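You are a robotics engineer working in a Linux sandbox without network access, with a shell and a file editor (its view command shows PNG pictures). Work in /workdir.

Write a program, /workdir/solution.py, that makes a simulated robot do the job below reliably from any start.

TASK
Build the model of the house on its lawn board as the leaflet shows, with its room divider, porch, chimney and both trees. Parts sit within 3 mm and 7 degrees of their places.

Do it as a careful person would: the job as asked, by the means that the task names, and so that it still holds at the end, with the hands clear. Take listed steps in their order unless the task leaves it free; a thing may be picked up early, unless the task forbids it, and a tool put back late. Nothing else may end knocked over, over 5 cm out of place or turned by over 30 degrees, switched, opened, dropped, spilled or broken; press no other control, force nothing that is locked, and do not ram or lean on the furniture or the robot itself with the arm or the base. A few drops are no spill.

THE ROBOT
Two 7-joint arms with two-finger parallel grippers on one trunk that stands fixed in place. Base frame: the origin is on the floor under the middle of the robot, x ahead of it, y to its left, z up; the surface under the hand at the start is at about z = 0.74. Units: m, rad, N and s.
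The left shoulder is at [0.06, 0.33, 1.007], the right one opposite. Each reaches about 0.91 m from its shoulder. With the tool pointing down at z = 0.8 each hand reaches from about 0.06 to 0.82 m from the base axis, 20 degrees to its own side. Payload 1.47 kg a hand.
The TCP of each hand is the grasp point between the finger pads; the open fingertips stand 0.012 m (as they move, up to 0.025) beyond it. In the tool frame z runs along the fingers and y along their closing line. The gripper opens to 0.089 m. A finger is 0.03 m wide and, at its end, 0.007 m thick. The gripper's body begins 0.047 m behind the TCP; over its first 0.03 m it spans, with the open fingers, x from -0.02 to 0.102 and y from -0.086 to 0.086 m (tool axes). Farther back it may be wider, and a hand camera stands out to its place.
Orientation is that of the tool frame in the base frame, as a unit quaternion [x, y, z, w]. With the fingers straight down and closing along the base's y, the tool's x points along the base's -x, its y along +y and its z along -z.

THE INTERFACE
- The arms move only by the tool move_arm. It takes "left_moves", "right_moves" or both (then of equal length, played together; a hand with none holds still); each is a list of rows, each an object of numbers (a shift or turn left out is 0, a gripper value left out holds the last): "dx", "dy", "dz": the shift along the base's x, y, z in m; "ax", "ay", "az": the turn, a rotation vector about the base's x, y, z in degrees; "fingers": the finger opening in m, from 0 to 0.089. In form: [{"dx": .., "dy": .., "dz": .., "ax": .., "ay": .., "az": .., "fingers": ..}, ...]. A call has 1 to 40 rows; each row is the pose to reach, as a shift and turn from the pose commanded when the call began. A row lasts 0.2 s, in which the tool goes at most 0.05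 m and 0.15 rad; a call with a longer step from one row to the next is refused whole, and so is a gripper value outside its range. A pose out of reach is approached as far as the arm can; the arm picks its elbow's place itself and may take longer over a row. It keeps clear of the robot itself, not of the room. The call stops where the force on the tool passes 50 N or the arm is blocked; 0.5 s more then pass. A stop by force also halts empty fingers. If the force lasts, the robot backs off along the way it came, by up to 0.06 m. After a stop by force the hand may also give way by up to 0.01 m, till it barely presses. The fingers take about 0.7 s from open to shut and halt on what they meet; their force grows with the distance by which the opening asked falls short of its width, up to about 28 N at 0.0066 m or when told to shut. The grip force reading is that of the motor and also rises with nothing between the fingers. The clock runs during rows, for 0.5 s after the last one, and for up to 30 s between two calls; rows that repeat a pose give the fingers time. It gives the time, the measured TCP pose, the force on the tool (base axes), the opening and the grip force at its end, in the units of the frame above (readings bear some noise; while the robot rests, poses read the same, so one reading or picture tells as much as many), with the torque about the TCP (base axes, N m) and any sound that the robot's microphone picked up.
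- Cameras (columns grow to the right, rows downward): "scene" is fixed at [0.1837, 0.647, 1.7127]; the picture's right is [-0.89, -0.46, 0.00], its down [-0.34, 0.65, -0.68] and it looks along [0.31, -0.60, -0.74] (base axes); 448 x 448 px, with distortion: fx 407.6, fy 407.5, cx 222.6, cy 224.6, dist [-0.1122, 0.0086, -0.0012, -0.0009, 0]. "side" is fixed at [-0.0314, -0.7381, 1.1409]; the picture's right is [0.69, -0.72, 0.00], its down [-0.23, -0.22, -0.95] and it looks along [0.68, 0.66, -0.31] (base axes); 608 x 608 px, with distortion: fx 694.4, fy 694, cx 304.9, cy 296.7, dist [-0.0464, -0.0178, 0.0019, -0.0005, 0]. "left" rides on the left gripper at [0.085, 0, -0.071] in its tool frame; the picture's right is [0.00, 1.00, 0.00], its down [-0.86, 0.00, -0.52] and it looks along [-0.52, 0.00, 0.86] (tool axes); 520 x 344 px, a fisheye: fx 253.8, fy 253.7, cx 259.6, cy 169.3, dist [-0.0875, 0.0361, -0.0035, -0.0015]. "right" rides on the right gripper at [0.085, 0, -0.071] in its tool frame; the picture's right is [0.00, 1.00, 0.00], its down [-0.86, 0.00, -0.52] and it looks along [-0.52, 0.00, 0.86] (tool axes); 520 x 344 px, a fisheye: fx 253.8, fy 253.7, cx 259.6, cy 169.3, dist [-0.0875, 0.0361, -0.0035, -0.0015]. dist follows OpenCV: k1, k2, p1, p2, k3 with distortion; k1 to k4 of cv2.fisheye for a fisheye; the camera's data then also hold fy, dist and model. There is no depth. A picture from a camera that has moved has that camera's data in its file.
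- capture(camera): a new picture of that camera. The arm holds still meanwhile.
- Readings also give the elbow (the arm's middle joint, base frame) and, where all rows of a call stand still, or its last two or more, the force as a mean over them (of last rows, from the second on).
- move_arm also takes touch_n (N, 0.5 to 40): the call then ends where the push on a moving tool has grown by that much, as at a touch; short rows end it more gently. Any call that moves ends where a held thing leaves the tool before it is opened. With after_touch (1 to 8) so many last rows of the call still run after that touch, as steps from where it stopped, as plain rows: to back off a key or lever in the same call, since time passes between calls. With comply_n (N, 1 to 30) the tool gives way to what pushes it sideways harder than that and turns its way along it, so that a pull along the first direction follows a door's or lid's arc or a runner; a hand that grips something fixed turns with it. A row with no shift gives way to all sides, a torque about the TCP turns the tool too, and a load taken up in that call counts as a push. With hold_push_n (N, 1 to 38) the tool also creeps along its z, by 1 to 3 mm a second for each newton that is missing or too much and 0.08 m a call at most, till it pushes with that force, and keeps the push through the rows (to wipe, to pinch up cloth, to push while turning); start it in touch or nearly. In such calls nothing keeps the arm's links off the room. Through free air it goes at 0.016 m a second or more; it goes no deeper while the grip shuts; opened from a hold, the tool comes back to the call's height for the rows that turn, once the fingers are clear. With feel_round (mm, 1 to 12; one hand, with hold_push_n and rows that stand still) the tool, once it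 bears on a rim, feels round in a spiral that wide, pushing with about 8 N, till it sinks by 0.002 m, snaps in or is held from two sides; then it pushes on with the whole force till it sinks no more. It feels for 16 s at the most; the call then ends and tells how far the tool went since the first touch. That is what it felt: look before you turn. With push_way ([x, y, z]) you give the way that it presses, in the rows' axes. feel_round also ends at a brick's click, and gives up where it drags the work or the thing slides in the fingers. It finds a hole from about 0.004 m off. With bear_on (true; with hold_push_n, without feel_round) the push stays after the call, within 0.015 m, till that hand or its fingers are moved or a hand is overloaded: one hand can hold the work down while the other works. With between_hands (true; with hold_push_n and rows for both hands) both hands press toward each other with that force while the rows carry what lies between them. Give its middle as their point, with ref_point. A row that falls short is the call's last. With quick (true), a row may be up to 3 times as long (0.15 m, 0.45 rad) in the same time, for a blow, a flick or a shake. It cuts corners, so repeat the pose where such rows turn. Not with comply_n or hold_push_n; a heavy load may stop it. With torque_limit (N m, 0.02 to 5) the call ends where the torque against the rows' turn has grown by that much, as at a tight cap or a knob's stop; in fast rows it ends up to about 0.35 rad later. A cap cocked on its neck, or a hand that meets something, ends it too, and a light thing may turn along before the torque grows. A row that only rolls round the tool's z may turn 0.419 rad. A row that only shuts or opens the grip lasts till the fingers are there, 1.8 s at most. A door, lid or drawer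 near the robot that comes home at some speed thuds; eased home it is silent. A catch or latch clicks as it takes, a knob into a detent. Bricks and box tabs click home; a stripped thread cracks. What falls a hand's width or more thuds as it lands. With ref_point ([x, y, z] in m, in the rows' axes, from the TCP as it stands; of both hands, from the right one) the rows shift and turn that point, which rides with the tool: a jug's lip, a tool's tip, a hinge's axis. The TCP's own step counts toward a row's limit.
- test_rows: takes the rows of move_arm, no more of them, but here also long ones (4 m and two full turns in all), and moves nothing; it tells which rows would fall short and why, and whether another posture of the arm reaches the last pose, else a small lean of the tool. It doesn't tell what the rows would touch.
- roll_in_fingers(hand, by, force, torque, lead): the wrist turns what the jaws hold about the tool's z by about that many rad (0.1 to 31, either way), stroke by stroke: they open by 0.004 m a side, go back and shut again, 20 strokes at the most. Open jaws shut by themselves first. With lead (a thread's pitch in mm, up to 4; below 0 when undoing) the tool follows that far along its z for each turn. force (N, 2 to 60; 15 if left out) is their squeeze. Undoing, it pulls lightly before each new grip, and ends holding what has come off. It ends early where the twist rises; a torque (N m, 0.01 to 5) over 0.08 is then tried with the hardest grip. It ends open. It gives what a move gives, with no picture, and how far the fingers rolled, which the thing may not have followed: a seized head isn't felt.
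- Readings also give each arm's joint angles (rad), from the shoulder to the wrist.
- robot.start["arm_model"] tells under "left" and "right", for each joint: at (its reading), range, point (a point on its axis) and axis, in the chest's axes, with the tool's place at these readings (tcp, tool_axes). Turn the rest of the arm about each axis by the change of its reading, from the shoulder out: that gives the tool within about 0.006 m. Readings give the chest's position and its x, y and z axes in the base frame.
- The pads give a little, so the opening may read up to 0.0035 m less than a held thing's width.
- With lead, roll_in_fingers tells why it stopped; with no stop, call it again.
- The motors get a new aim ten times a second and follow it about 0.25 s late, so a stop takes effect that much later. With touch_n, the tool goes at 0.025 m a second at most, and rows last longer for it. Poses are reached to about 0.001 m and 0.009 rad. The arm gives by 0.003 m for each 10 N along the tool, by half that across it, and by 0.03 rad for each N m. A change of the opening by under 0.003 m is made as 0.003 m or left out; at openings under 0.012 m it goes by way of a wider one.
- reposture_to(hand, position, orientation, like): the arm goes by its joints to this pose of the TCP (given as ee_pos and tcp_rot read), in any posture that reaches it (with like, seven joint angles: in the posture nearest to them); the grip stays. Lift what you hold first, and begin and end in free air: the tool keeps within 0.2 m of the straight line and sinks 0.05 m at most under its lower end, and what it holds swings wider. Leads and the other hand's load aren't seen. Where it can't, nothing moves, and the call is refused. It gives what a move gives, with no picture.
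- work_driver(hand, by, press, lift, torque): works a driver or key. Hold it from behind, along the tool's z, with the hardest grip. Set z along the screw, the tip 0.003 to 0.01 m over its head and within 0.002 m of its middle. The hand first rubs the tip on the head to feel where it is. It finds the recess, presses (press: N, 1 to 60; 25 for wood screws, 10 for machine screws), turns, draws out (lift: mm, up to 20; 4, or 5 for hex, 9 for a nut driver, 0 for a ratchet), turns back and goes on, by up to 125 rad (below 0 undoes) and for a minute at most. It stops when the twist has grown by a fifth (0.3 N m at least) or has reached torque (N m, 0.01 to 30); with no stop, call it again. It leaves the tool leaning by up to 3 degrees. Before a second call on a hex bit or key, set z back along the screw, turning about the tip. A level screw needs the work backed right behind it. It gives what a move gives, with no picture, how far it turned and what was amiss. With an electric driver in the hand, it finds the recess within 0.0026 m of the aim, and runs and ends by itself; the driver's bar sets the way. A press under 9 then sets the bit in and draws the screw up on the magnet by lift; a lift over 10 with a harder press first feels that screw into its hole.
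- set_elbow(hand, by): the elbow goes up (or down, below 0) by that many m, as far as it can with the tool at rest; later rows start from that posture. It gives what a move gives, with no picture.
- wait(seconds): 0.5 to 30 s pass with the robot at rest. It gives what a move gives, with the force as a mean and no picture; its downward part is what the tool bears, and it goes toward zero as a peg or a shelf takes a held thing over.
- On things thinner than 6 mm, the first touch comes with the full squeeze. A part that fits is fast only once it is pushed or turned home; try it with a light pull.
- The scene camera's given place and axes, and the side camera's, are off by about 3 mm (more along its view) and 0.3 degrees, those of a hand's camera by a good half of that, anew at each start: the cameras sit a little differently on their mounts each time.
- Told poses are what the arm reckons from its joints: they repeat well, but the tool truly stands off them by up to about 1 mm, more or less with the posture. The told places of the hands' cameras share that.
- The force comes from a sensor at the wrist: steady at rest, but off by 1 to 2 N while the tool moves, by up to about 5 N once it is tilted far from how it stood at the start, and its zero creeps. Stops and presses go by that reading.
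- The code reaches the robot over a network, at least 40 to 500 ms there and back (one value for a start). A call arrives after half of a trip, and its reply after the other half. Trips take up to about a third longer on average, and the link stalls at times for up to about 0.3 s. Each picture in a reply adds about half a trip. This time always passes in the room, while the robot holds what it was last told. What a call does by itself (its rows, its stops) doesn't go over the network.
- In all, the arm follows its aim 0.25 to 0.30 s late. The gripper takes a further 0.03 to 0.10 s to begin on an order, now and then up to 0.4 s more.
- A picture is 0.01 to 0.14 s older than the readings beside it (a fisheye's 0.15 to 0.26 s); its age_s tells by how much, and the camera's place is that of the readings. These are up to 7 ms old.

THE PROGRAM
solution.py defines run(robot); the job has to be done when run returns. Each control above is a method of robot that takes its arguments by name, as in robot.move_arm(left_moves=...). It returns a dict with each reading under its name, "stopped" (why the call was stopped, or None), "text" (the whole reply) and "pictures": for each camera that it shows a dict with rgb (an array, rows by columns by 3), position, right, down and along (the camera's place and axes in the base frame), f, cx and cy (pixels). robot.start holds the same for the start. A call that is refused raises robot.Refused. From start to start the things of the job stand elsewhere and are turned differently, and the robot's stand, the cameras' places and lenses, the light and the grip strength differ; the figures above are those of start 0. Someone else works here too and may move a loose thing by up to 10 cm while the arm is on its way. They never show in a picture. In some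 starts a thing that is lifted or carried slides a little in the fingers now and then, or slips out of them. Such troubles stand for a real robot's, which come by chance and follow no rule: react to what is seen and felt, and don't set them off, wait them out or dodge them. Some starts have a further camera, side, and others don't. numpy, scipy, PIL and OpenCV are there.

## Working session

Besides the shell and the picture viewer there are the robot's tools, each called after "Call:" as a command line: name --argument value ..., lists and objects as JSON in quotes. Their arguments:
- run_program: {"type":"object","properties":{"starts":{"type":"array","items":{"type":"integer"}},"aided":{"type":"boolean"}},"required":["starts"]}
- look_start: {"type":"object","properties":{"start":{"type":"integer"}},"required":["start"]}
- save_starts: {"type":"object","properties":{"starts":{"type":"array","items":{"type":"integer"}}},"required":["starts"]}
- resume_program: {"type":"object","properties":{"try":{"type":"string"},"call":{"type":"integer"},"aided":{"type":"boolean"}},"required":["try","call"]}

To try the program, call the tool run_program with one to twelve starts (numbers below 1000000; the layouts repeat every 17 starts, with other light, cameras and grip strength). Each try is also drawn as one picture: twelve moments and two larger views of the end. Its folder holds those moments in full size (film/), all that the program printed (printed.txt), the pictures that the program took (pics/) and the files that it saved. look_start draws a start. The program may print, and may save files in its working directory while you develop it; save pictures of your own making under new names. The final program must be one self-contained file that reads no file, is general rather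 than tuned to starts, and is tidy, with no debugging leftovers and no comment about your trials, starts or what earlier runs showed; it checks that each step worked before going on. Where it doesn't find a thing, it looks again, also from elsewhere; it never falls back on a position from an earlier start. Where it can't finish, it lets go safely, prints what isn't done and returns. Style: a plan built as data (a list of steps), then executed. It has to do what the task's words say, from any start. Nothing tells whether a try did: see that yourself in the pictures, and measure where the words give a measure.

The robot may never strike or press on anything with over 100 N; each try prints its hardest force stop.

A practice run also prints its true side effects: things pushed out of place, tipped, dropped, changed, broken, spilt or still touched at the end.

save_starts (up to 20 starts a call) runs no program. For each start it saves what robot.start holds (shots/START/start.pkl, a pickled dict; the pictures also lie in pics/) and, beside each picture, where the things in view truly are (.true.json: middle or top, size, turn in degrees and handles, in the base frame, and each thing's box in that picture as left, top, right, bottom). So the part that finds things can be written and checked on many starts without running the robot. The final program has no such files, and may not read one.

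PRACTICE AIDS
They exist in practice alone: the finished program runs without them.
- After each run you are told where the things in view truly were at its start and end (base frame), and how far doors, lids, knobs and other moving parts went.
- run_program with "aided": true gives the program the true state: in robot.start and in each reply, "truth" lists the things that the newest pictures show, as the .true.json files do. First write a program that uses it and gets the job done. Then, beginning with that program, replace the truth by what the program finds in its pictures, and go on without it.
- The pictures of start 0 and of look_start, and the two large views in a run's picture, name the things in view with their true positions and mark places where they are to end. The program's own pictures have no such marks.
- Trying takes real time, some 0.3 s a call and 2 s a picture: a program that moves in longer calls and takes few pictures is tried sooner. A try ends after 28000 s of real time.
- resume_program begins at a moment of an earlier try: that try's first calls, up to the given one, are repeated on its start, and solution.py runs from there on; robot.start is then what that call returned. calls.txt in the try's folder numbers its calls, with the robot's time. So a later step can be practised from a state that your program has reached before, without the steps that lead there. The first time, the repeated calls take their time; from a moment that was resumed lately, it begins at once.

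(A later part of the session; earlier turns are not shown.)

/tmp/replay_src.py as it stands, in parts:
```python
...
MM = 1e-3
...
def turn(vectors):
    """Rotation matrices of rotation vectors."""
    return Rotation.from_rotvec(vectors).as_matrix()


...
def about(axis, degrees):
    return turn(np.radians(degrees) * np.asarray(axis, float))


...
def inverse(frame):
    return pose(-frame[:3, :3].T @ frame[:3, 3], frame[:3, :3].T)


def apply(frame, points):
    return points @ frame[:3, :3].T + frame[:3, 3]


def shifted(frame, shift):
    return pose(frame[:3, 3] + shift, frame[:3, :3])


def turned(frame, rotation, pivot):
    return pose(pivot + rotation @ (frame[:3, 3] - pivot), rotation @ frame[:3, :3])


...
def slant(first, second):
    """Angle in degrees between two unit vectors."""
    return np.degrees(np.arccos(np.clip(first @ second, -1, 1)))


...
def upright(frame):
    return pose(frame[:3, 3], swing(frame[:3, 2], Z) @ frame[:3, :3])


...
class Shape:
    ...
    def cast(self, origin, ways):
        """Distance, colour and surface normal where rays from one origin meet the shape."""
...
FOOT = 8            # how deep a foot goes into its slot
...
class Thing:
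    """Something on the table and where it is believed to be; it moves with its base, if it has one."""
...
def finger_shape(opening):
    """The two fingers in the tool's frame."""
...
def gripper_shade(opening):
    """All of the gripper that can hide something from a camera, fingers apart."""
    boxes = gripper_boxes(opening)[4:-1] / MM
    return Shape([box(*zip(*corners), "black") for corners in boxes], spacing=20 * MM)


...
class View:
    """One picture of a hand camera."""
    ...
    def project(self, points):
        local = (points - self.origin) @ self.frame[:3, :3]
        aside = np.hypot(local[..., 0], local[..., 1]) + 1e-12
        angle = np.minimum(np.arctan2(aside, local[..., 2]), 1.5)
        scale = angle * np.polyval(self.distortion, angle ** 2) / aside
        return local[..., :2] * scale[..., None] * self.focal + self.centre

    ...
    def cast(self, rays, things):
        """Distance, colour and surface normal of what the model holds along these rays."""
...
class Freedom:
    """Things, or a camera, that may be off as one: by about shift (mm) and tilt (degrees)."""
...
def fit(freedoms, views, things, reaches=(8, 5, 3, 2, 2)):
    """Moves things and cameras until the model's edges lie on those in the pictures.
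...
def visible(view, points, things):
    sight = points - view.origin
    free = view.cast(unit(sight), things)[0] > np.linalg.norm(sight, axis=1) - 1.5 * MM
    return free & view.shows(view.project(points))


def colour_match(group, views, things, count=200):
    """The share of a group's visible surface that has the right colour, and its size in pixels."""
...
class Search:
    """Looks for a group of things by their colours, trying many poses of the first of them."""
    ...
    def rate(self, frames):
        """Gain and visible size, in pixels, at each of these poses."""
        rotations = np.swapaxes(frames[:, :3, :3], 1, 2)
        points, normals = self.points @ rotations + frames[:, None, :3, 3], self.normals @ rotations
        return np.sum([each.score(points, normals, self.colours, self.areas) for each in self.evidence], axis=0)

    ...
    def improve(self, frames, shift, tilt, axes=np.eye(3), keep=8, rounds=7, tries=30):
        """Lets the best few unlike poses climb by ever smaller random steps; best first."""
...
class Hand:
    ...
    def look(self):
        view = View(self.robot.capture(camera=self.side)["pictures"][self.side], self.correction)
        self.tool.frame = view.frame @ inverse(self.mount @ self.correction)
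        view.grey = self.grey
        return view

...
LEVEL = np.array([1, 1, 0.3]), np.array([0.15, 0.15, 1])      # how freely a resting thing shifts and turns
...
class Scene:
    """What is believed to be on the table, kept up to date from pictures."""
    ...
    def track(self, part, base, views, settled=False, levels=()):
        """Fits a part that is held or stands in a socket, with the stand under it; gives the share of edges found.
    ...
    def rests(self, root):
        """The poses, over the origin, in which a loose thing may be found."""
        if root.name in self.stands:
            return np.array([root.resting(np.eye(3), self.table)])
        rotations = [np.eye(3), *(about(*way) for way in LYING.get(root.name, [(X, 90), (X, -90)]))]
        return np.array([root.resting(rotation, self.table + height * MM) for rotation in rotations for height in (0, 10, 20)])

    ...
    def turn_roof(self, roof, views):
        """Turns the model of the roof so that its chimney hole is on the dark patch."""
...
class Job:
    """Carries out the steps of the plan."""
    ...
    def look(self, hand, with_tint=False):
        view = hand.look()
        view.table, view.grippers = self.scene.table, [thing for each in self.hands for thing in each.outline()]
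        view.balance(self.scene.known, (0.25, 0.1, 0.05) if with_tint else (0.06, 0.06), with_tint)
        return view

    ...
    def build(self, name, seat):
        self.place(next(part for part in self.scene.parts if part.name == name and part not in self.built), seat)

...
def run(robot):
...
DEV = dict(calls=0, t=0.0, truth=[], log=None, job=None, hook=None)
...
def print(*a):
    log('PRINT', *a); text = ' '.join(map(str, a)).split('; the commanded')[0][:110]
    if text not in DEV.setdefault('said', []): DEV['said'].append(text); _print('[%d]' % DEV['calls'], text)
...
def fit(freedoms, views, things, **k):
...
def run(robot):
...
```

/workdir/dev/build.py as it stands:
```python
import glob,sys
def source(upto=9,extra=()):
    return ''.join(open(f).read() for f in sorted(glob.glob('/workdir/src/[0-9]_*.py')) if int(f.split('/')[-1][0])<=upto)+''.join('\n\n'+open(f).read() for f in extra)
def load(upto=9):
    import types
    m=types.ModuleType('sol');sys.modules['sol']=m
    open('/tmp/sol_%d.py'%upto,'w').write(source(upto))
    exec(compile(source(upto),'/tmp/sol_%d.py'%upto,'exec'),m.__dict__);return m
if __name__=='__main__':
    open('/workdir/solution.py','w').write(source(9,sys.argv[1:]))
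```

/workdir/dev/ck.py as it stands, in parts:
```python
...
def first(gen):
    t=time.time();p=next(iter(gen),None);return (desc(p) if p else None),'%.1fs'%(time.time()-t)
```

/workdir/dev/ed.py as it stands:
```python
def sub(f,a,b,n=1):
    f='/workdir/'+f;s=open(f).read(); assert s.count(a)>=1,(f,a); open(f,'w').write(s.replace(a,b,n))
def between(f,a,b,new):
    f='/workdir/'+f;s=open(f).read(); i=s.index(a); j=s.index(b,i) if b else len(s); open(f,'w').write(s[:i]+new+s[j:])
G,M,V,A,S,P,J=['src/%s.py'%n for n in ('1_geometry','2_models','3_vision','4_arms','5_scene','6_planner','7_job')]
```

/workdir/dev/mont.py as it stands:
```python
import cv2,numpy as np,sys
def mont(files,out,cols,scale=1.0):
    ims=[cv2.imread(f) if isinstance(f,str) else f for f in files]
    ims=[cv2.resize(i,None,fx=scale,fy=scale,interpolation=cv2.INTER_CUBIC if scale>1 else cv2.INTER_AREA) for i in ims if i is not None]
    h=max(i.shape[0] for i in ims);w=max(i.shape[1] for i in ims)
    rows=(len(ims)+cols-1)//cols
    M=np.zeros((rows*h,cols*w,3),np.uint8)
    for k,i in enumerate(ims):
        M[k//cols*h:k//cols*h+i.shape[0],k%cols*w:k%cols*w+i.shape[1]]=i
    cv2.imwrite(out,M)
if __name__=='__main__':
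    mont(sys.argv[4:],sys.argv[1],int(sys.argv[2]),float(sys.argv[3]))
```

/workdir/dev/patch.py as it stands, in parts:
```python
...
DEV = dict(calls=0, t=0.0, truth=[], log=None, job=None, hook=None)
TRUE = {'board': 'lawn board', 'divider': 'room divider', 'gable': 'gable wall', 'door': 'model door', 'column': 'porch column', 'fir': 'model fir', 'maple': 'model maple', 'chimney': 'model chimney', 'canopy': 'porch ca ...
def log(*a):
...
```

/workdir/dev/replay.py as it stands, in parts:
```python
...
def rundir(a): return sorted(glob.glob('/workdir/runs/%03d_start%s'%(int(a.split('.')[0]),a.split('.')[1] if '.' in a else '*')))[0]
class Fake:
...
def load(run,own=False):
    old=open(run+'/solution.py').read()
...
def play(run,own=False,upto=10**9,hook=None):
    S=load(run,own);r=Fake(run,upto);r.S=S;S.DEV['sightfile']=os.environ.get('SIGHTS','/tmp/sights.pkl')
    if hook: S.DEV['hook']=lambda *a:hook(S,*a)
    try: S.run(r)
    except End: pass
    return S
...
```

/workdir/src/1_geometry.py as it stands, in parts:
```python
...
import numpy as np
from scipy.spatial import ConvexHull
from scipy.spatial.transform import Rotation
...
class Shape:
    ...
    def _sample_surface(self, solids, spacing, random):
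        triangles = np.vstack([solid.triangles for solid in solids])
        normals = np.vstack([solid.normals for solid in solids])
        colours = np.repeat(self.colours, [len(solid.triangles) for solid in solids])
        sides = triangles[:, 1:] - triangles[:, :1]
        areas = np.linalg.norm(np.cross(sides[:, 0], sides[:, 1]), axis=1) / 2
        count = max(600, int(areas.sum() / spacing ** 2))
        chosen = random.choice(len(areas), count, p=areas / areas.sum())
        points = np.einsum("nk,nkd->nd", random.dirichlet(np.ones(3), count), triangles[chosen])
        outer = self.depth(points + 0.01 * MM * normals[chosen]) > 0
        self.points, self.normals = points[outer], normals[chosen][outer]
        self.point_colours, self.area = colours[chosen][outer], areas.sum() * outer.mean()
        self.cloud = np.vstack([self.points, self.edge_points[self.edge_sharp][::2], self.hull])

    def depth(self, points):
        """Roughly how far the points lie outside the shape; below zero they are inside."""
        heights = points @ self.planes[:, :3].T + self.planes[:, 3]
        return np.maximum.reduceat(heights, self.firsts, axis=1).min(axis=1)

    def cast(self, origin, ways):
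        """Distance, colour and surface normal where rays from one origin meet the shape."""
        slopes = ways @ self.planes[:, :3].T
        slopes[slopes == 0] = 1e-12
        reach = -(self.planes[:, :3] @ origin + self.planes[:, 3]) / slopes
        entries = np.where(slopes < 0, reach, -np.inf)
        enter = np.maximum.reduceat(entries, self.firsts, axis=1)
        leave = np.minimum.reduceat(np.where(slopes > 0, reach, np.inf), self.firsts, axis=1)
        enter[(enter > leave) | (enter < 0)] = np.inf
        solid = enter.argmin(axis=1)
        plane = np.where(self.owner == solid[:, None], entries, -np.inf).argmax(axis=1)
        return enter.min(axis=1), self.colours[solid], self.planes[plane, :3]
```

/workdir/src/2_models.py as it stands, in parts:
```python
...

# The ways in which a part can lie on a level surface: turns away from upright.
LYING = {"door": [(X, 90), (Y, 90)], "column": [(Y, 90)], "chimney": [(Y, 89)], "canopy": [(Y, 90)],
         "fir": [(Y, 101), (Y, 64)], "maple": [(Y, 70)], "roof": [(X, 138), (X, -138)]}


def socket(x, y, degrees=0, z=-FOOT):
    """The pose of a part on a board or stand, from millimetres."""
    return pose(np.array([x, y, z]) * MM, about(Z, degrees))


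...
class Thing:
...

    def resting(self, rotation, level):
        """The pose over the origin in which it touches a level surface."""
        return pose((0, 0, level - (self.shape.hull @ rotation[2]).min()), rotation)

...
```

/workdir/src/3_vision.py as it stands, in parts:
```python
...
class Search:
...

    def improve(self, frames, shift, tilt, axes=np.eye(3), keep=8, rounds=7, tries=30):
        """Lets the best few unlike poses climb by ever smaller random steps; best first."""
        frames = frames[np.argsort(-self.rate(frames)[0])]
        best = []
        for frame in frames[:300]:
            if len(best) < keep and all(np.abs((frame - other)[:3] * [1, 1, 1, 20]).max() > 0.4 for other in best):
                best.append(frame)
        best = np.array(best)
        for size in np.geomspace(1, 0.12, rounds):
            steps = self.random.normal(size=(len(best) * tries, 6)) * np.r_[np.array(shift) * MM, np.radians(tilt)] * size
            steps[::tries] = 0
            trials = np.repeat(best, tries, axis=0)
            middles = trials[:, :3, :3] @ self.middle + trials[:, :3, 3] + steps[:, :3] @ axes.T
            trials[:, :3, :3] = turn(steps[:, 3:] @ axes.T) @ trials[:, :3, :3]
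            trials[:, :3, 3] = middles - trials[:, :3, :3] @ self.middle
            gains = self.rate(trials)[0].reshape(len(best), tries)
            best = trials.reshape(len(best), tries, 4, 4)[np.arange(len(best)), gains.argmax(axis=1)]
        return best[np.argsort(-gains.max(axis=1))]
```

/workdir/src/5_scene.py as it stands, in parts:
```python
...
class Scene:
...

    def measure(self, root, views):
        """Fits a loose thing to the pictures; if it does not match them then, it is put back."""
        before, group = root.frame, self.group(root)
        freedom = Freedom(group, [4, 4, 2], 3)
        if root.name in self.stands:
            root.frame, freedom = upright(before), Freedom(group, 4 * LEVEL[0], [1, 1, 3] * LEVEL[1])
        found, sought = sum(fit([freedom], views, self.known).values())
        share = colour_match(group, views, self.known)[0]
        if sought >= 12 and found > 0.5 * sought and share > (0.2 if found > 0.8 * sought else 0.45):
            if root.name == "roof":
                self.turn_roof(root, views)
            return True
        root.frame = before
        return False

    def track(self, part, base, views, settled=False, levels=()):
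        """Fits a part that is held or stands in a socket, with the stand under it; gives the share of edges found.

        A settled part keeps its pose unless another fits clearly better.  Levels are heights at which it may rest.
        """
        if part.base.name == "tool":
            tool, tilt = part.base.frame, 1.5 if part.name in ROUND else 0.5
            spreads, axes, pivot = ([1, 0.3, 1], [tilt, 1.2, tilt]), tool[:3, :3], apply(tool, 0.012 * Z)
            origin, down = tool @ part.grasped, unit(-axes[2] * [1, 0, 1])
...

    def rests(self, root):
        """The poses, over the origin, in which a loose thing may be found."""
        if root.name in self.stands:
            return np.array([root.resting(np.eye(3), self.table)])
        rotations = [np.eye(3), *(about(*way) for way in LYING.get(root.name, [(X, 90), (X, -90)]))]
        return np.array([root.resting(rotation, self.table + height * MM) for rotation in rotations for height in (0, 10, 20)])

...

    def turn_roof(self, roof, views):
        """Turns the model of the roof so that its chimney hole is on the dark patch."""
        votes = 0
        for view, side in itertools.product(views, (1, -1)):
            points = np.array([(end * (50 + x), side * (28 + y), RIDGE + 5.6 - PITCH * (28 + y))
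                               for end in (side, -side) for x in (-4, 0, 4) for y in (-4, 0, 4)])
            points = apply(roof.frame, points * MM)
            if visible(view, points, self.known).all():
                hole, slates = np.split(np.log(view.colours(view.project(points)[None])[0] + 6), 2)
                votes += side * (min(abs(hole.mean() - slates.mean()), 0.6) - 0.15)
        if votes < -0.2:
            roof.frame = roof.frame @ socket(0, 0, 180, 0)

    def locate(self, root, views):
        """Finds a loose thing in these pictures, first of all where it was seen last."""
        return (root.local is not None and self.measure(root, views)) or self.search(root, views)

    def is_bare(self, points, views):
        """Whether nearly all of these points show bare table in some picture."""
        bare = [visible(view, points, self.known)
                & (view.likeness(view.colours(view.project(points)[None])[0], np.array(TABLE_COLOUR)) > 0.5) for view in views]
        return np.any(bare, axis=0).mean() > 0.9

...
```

View /workdir/view/a.png

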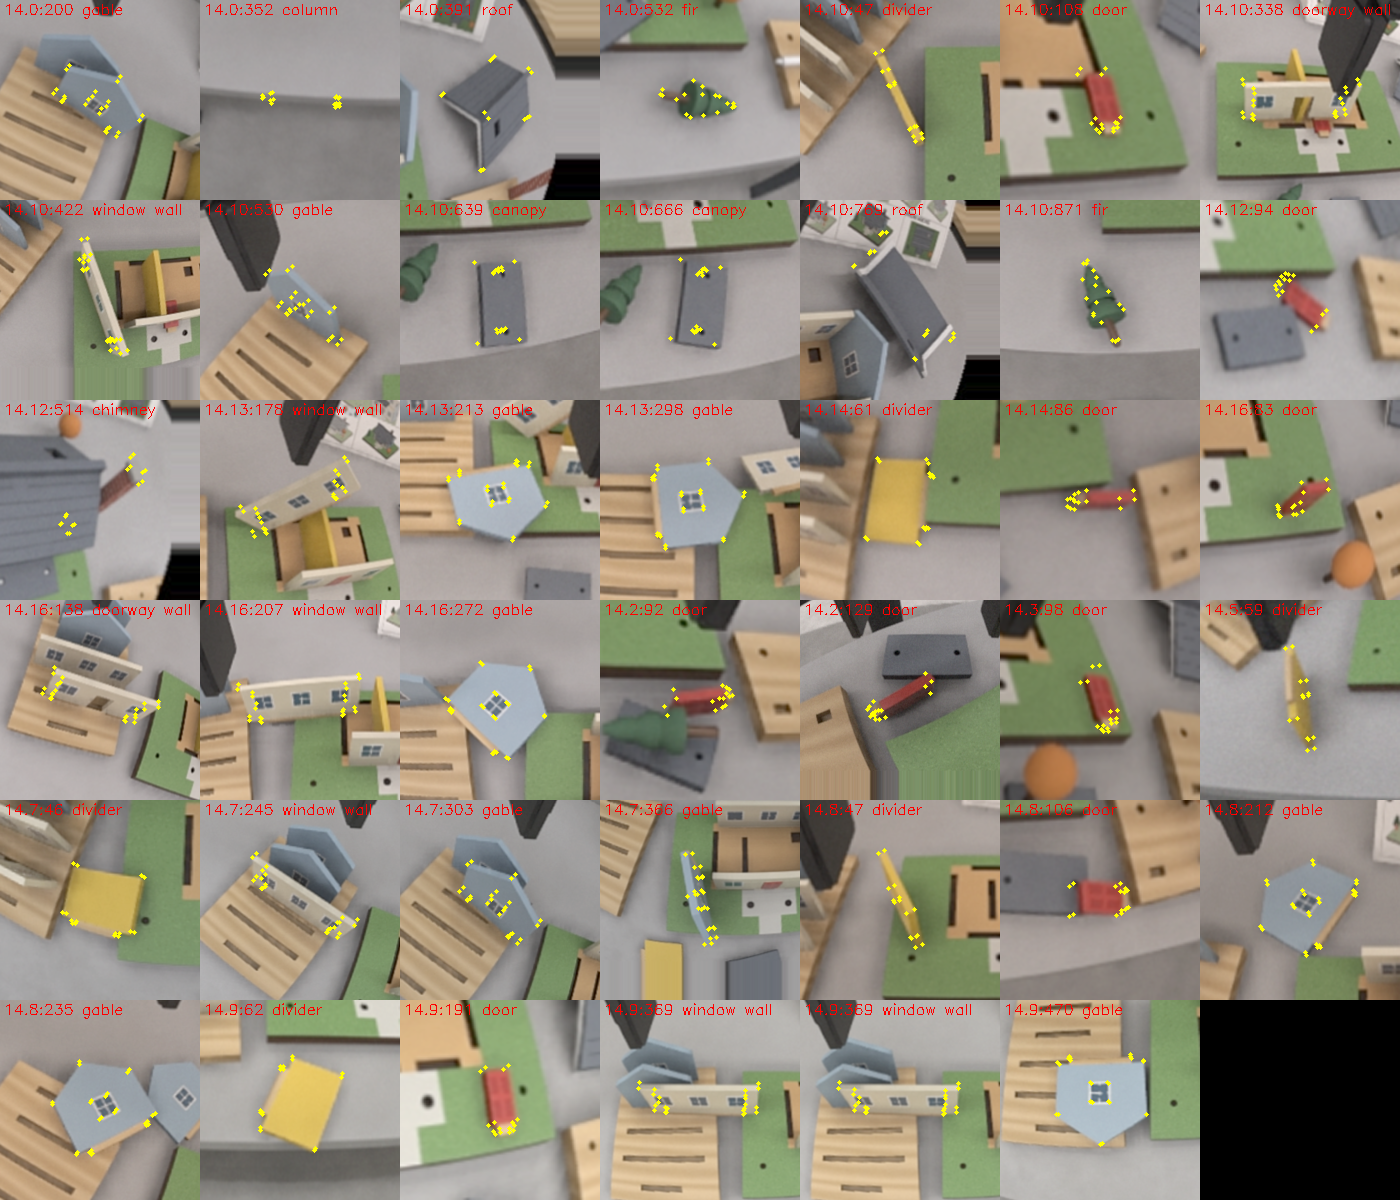

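```bash
cd /workdir/runs; awk '$1>=385 && $1<=396' 012_start3/log.txt | cut -c1-200; echo; awk '$1>=188 && $1<=198' 014_start5/log.txt | cut -c1-200; echo; grep -h -A12 "TAKE canopy" 013_start{1,3,5,6,8}*/log.txt 2>/dev/null | grep "TAKE\|fit.*canopy\|grip" | cut -c1-150 | head -24
```

```text
 385   525   move r by [  0.    0.  147.5] err [ 1.4  0.5 -0.2  0.1 -0.3  0.2] F [-0.4, -0.2, -0.3] w52.0 
 386   526   repo r [ 466.5 -109.8  999.7] err [-0.  -0.2  0.  -0.   0.1  0. ] like [ 0.5 -0.   0.   2.   0.   1.2  0.6] got [ 0.5 -0.   0.   2.   0.   1.2  0.6]
 387   526   fit [387] canopy [2.6 1.6 1.2 1.  3.7 0.8] [132 133] c0.97 true[-0.5  0.1  1.8] t0
 388   530   move r by [   1.5    0.2 -200.3] err [ 1.6 -0.4 -0.5  0.4 -0.1  0.2] F [-0.7, -0.3, -0.2] w88.8 
 389   530   fit [389] canopy [-1.6  0.4 -1.1 -1.2 -4.5 -0.3] [153 195] c0.91 true[-2.6  0.5  0.7] t0
 391   531   move r by [ -0.1   2.9 -10. ] err [ 1.1  1.  -0.5 -0.2 -0.3  0. ] F [-0.3, -0.4, -0.3] w88.8 
 392   533   move r by [ -0.6  -1.  -34.5] err [-0.  -0.2  0.2  0.1  0.1 -0.1] F [-0.4, -0.2, -0.3] w88.8 5
 393   535   grip r 0 w80.0 F [-0.3, -1.3, 3.8]
 394   536    text move_arm stopped in row 5 (right hand): the held thing left the tool; the commanded pose is now the measured one
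 394   536   move r by [ 0.  0. 15.] err [-0.3  0.2 -1.5  0.1 -0.   0. ] F [-0.4, -0.3, -0.4] w69.2 
 394   536 PRINT canopy: the right hand was stopped: stopped in row 5 (right hand): the held thing left the tool; the commanded pose is now the measured one
 395   538   grip r 0.0812 w80.8 F [-0.3, -0.1, -0.1]
 396   539   move r by [-0.4 -0.  30. ] err [-1.2  0.3  0.7 -0.  -0.1 -0. ] F [-0.4, -0.3, -0.4] w80.8 

 188   316   move l by [ -9.    4.3 116.3] err [ 0.1 -0.4 -0.1  0.1 -0.1  0. ] F [0.0, -1.0, 0.2] w18.3 
 189   318   repo l [524.3 -64.5 998.8] err [-0.8 -0.7  0.1  0.1 -0.1 -0. ] like [0.7 0.5 0.  1.3 0.  1.4 1. ] got [0.7 0.5 0.  1.3 0.  1.4 1.1]
 190   318   fit [190] canopy [-2.4  0.2  1.6 -1.6  4.8  0.6] [121 124] c0.94 true[-1.2 -0.2  0.1] t0
 191   322   move l by [   0.1    0.3 -197.4] err [-0.2  0.4 -0.4  0.1  0.   0.2] F [0.0, -0.8, 0.4] w88.7 
 192   322   fit [192] canopy [-0.1 -1.  -0.5  1.9 -6.6 -0.3] [166 192] c0.92 true[-1.9 -1.3 -0.4] t0
 194   324   move l by [-4.7 -1.3 -8.9] err [-0.2 -0.6  0.2 -0.1  0.2 -0.2] F [0.2, -0.7, 0.3] w88.7 
 195   326   move l by [  0.4   0.7 -35.2] err [ 0.2 -0.1 -0.9 -0.  -0.2 -0.2] F [0.1, -0.6, 0.2] w88.7 5
 196   328   grip l 0 w80.0 F [0.0, -0.5, 0.0]
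 197   329    text move_arm stopped in row 5 (left hand): the held thing left the tool; the commanded pose is now the measured one
 197   329   move l by [ 0.  0. 15.] err [-0.6  0.9  0.   0.   0.   0. ] F [0.2, -0.6, 0.1] w57.7 
 197   329 PRINT pull on the board: the left hand was stopped: stopped in row 5 (left hand): the held thing left the tool; the commanded pose is now the measured one
 198   331   grip l 0.0697 w69.1 F [-0.1, -0.8, 0.1]

 171   279 TAKE canopy left tilt 1/0 stretch 0.65/0.84 hold [-0.   0.  19.7] to [624.8 591.5 740.5]
 176   288   fit [176] canopy [-0.1  1.8  1.3  1.3  3.8 -0.2] [101 101] c0.96 true[2.4 1.5 0.5] t0
 178   291   fit [178] canopy [-2.6 -0.8 -1.4 -1.  -4.8 -0.1] [144 144] c0.83 true[-0.6  0.8 -1. ] t0
 182   298   grip l 0 w80.0 F [-0.3, 0.3, 0.3]
 431   669 TAKE canopy left tilt 0/0 stretch 0.84/0.82 hold [ 0.   0.  19.7] to [616.  100.8 809.5]
 436   680   fit [436] canopy [ 1.8  1.5  1.7 -2.5  4.5 -0.1] [103 103] c0.97 true[1.5 1.2 0.4] t0
 438   684   fit [438] canopy [-1.6 -1.5 -1.7  3.  -5.2 -0. ] [144 144] c0.89 true[-0.5 -0.5 -1.3] t0
 442   690   grip l 0 w80.0 F [-0.3, -0.1, 0.4]
 385   501 TAKE canopy left tilt 1/0 stretch 0.61/0.67 hold [ 0.   0.  18.2] to [477.8  49.2 808.4]
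 390   512   fit [390] canopy [-1.3  1.4  0.7 -0.7  5.9  0.1] [126 126] c0.96 true[0.  1.6 1.1] t0
 392   515   fit [392] canopy [-0.7 -0.4 -1.1 -0.3 -6.   0. ] [159 194] c0.90 true[-1.2  1.1 -0. ] t0
 396   520   grip l 0 w80.0 F [0.2, 0.2, 0.2]
 154   275 TAKE canopy right tilt 0/0 stretch 0.82/0.78 hold [-0.   0.  18.2] to [ 630.5 -447.4  739. ]
 159   287   fit [159] canopy [-2.5  0.8  1.4 -4.   4.5  0.1] [126 129] c0.97 true[-0.   0.3 -0.5] t0
 161   291   fit [161] canopy [ 0.1 -0.6 -0.   3.7 -4.2  0.1] [192 194] c0.96 true[-0.2 -0.6 -0.4] t0
 165   298   grip r 0 w80.0 F [-0.5, 0.0, 0.1]
 477   838 TAKE canopy right tilt 1/0 stretch 0.78/0.92 hold [-0.   0.  18.2] to [605.3  51.4 807.6]
 482   849   fit [482] canopy [ 0.9  0.7  1.3  0.1  5.4 -0.1] [129 129] c0.96 true[0.6 1.  0.7] t0
 484   854   fit [484] canopy [-0.9 -0.6 -1.2 -0.3 -5.1  0.1] [149 194] c0.89 true[-0.8  0.4 -0.6] t0
 488   862   grip r 0 w80.0 F [-0.2, 0.2, 0.4]
 180   294 TAKE canopy right tilt 1/0 stretch 0.76/0.81 hold [ 0.   0.  18.2] to [ 636.8 -510.5  739. ]
 185   302   fit [185] canopy [-1.   0.2  1.6 -1.1  5.2 -0. ] [130 130] c0.96 true[ 0.7 -0.8 -0.3] t0
 187   306   fit [187] canopy [-1.1 -0.  -1.4  1.  -5.2  0.1] [165 174] c0.83 true[-0.8 -0.9 -1.8] t0
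 191   313   grip r 0 w79.9 F [-0.4, 0.1, 0.3]
```

```bash
cd /workdir/dev; export OMP_NUM_THREADS=1 OPENBLAS_NUM_THREADS=1; cp -r ../src /tmp/src_014; cat > grab.py <<'E'
# grab.py RUN...: replays tries with their own program and saves each search or locate of a loose part to data/finds
import replay,sys,pickle,os,glob,numpy as np,types
os.makedirs('/workdir/data/finds',exist_ok=True)
for a in sys.argv[1:]:
    d=replay.rundir(a);S=replay.load(d,True);r=replay.Fake(d);r.S=S;S.DEV['sightfile']='/tmp/sights%s.pkl'%a;S.DEV['casedir']='/tmp/c_';r.logfile='/tmp/replay%s.txt'%a
    depth=[0];look=S.Job.look
    def lk(j,h,*p,**k):
        v=look(j,h,*p,**k);v.truth=S.DEV['truth'];return v
    S.Job.look=lk
    def mk(name):
        old=getattr(S.Scene,name)
        def f(s,root,views,*p,**k):
            ev=s.everything;rec=None
            if not depth[0] and root in s.parts and S.DEV['step']>0:
                rec=dict(kind=name,part=ev.index(root),table=s.table,things=[(t.local,ev.index(t.base) if t.base in ev else None) if t.base is None or t.base in ev else (None,None) for t in ev],
                  views=[dict(call=v.call,side=v.side,frame=v.frame,grey=v.grey,focal=v.focal,centre=v.centre,distortion=v.distortion,hands=v.hands,image=v.image.astype(np.uint8),truth=v.truth) for v in views])
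            depth[0]+=1
            try: ok=old(s,root,views,*p,**k)
            finally: depth[0]-=1
            if rec: rec['old']=root.local if ok else None;pickle.dump(rec,open('/workdir/data/finds/%s_%04d_%s_%s.pkl'%(a,views[-1].call,root.name.split()[0],name),'wb'))
            return ok
        setattr(S.Scene,name,f)
    mk('search');mk('locate')
    try: S.run(r)
    except replay.End: pass
    print(a,S.DEV['calls'],flush=True)
E
(timeout 3000 python3 grab.py 14.0 14.10 14.2 14.3 14.5 14.14 > /tmp/a.txt 2>&1 &) ; (timeout 3000 python3 grab.py 14.12 14.13 14.16 14.7 14.8 14.9 > /tmp/b.txt 2>&1 &) ; sleep 5; df -h /workdir | tail -1; ls ../runs | cut -c1-3 | uniq -c | tr '\n' ' '
```

```text
/dev/vda        252G  3.7G   78G   5% /
      1 002       1 003       1 004       1 005       6 006       1 007       1 008       1 009       2 010       6 011      12 012      12 013      12 014       1 015       1 016       1 017 
```

```bash
cd /workdir/dev; python3 - <<'E'
from ed import *
sub(G,"from scipy.spatial import ConvexHull","from scipy.optimize import linprog\nfrom scipy.spatial import ConvexHull")
sub(G,"""        self.cloud = np.vstack([self.points, self.edge_points[self.edge_sharp][::2], self.hull])
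""","""        self.cloud = np.vstack([self.points, self.edge_points[self.edge_sharp][::2], self.hull])
        self.centre = self.points.mean(axis=0)

    def facing(self, way):
        \"\"\"Points on the faces and edges that are turned some way.\"\"\"
        edges = np.maximum(*(normals @ way for normals in self.edge_normals)) > 0.3
        return np.vstack([self.points[self.normals @ way > 0.3], self.edge_points[edges]])
""")
sub(G,'''where rays from one origin meet the shape."""''','''where rays meet the shape."""''')
sub(G,"reach = -(self.planes[:, :3] @ origin + self.planes[:, 3]) / slopes","reach = -(origin @ self.planes[:, :3].T + self.planes[:, 3]) / slopes")
between(M,"# The ways in which a part can lie","\n\ndef socket",'''# The ways in which a part can lie on a level surface: turns away from upright.
LYING = {"door": [(X, 90), (Y, 90)], "column": [(Y, 90)], "chimney": [(Y, 89)], "canopy": [(Y, 90), (X, 90)],
         "fir": [(Y, 101), (Y, 64)], "maple": [(Y, 70)], "roof": [(X, 145), (X, -145), (X, 180)]}
''')
sub(M,'''    def resting(self, rotation, level):''','''    def attitudes(self):
        """The rotations in which it can rest on the table."""
        return [np.eye(3), *(about(*way) for way in LYING.get(self.name, [(X, 90)]))]

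    def resting(self, rotation, level):''')
between(S,"    def measure(self, root, views):","    def track(",'''    def around(self, part):
        """The other things that may be under a part or beside it."""
        return [thing for thing in self.known if thing is not part
                and np.linalg.norm((thing.middle - part.middle)[:2]) < thing.shape.radius + part.shape.radius]

    def settle(self, part):
        """Lets the model of a part sink, and tip by a few degrees, until it rests on what is under it."""
        for _ in range(3):
            points = apply(part.frame, part.shape.facing(-part.frame[2, :3]))
            centre, heights = apply(part.frame, part.shape.centre), points[:, 2] - self.table
            for thing in self.around(part):
                downward = np.tile(-thing.frame[2, :3], (len(points), 1))
                reach = thing.shape.cast(apply(inverse(thing.frame), points + 0.006 * Z), downward)[0]
                heights = np.minimum(heights, reach - 0.006)
            levers = np.c_[np.cross(points - centre, Z)[:, :2], np.ones(len(points))]
            change = linprog(Z, -levers, heights, bounds=[(-0.08, 0.08), (-0.08, 0.08), (-1, 1)]).x
            part.frame = shifted(turned(part.frame, turn(change * [1, 1, 0]), centre), change * Z)

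    def is_possible(self, part):
        """Whether the model of a part neither floats nor is sunk into something, but for its foot."""
        points = apply(part.frame, part.shape.cloud)
        gaps = [thing.shape.depth(apply(inverse(thing.frame), points)).min() for thing in self.around(part)]
        return -4.5 - FOOT * (part.frame[2, 2] > 0.95) < min([points[:, 2].min() - self.table, *gaps]) / MM < 4.5

    def measure(self, root, views):
        """Fits a loose thing to the pictures, at rest if they allow it; gives its pose and the edges found and sought."""
        group = self.group(root)
        if root.name in self.stands:
            root.frame = upright(root.frame)
            return sum(fit([Freedom(group, 4 * LEVEL[0], [1, 1, 3] * LEVEL[1])], views, self.known).values())
        counts = fit([Freedom(group, [4, 4, 2], 3)], views, self.known)[root]
        free, possible = root.frame, self.is_possible(root)
        self.settle(root)
        at_rest = fit([Freedom(group, [4, 4, 0.4], [0.2, 0.2, 3])], views, self.known, reaches=(5, 3, 2, 2))[root]
        if possible and at_rest[0] < 0.8 * counts[0]:
            root.frame = free
            return counts
        return at_rest

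    def weigh(self, root, views):
        """Measures a loose thing; gives by how many the edge points found exceed those missed, and their share."""
        found, sought = self.measure(root, views)
        share = colour_match(self.group(root), views, self.known)[0]
        if sought < 12 or share < (0.2 if found > 0.8 * sought else 0.45):
            return 0, 0
        return 2 * found - sought, found / sought

''')
between(S,"    def rests(self, root):","    def turn_roof",'''    def candidates(self, root, views):
        """Poses in which a loose thing would explain colours that nothing else in these pictures does."""
        root.frame = np.eye(4)
        search = Search(self.group(root), views, self.known)

        def guesses(rotations, heights):
            return search.guesses(np.array([root.resting(rotation, self.table + height * MM)
                                            for rotation in rotations for height in heights]))

        if root.name in self.stands:
            return search.improve(guesses([np.eye(3)], [0]), (12, 12, 0), (0, 0, 12))[:2]
        level = search.improve(guesses(root.attitudes(), (0, 0, 10, 20, 20)), (12, 12, 0), (0, 0, 12))
        askew = guesses([*root.attitudes() * 20, *Rotation.random(100, 0).as_matrix()], (0, 10, 20, 40, 60, 80))
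        return [*level[:3], *search.improve(level, (6, 6, 6), (10, 10, 10))[:2],
                *search.improve(askew, (10, 10, 10), (20, 20, 20), rounds=12)[:3]]

    def locate(self, root, views, shunned=()):
        """Finds a loose thing in these pictures, first of all where it was seen last, but not at shunned points."""
        before = root.local
        best, share = (0, 0) if before is None else self.weigh(root, views)
        frame = root.local
        for root.frame in self.candidates(root, views) if share < 0.7 else ():
            if share < 0.9:
                worth = self.weigh(root, views)
                if worth[0] > best and all(np.linalg.norm(root.middle - point) > 0.02 for point in shunned):
                    (best, share), frame = worth, root.frame
        root.local = frame if best > 0 else before
        if best > 0 and root.name == "roof":
            self.turn_roof(root, views)
        return best > 0

''')
between(S,"    def locate(self, root, views):\n        \"\"\"Finds a loose thing in these pictures, first of all where it was seen last.\"\"\"","    def is_bare","")
between(V,"    def improve(self, frames","        best = np.array(best)",'''    def improve(self, frames, shift, tilt, keep=8, rounds=7, tries=30):
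        """Lets the best few unlike poses climb by ever smaller random steps; best first."""
        if not len(frames):
            return frames
        frames = frames[np.argsort(-self.rate(frames)[0])]
        best = []
        for frame in frames[:300]:
            if len(best) < keep and all(np.abs((frame - other)[:3] * [1, 1, 1, 20]).max() > 0.4 for other in best):
                best.append(frame)
''')
sub(V,"steps[:, :3] @ axes.T","steps[:, :3]");sub(V,"turn(steps[:, 3:] @ axes.T)","turn(steps[:, 3:])")
E
cat > finds.py <<'E'
# finds.py [pattern]: the current locate on saved cases
import build,pickle,glob,sys,time,numpy as np,os,cv2
from mont import mont
np.set_printoptions(precision=0,suppress=True,linewidth=200)
S=build.load(5)
TRUE={'divider':'room divider','gable':'gable wall','door':'model door','column':'porch column','fir':'model fir','maple':'model maple','chimney':'model chimney','canopy':'porch canopy','roof':'model roof'}
def load(f):
    r=pickle.load(open(f,'rb'));sc=S.Scene();ev=sc.everything;sc.table=r['table']
    for t,(l,b) in zip(ev,r['things']): t.local,t.base=l,None if b is None else ev[b]
    views=[]
    for d in r['views']:
        v=S.View.__new__(S.View);v.__dict__.update(d);v.image=d['image'].astype(np.float32);v._maps=None;v.table=sc.table
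        v.grippers=[t for f,w in d['hands'] for t in (S.Thing('fingers',S.finger_shape(round(w,3)),f),S.Thing('body',S.gripper_shade(round(w,3)),f))];views.append(v)
    part=ev[r['part']]
    truth=[t for v in views for t in v.truth if t['name']==TRUE.get(part.name,part.name)]
    truth=[t for t in truth if all(np.linalg.norm(o.middle-t['centre'])>.008 for o in sc.known if o is not part and o.name==part.name)]
    return r,sc,part,views,truth
def err(part,frame,truth):
    if frame is None: return None
    if not truth: return 999,0
    m=S.apply(frame,part.shape.middle);t=min(truth,key=lambda t:np.linalg.norm(m-t['centre']));a=S.slant(frame[:3,2],S.Z)
    return np.linalg.norm(m-t['centre'])*1e3,min(abs(a-t['tilt']),abs(180-a-t['tilt']) if part.name=='canopy' else 999)
def crop(part,views,c,label,size=250):
    v=min(views,key=lambda v:np.linalg.norm(c-v.origin)*(1+np.linalg.norm(v.project(c)-v.centre)/200)*(3-2*S.visible(v,(c+.01*S.Z)[None],[])[0]));px=v.project(c)
    r=int(max(30,(part.shape.radius+.03)*254/np.linalg.norm(c-v.origin)))
    im=cv2.getRectSubPix(np.clip(255*(v.image[...,::-1]/255)**.7,0,255).astype(np.uint8),(2*r,2*r),tuple(map(float,px)));s=size/(2*r);im=cv2.resize(im,(size,size),interpolation=cv2.INTER_CUBIC)
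    if part.local is not None:
        for q in v.project(S.apply(part.frame,part.shape.hull[::max(1,len(part.shape.hull)//16)])): cv2.circle(im,tuple(((q-px+r)*s).astype(int)),2,(0,255,255),-1)
    im=im[::-1,::-1].copy();cv2.putText(im,label,(3,14),0,.45,(0,0,255),1);return im
if __name__=='__main__':
    fs=sorted(f for p in sys.argv[2:] for f in glob.glob('/workdir/data/finds/'+p));k,n=map(int,sys.argv[1].split('/'));E=[];T=[]
    for f in fs[k::n]:
        r,sc,part,views,truth=load(f);t=time.time();ok=sc.locate(part,views);T.append(time.time()-t);name=os.path.basename(f)[:-4]
        new,old=err(part,part.local if ok else None,truth),err(part,r['old'],truth);E.append([*(old or (np.nan,)*2),*(new or (np.nan,)*2)])
        bad=lambda e:(e is None and bool(truth)) or (e is not None and (e[0]>5 or e[1]>5))
        if bad(new) or bad(old): print('BAD ' if bad(new) else 'ok  ',name,len(views),'old',old and np.array(old),'new',new and np.array(new),'tilt',truth and truth[0]['tilt'],flush=True)
        if bad(new): cv2.imwrite('/tmp/bad_%s.png'%name,crop(part,views,np.array(truth[0]['centre']) if truth else part.middle,name))
    print(len(E),'median',np.nanmedian(E,axis=0).round(1).tolist(),'time %.1f max %.1f'%(np.mean(T),max(T)))
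E
sleep 420; cat /tmp/a.txt /tmp/b.txt | grep -v "^\[" ; ls ../data/finds | wc -l
```

```text
14.0 573
14.12 665
14.13 304
14.16 317
125
```

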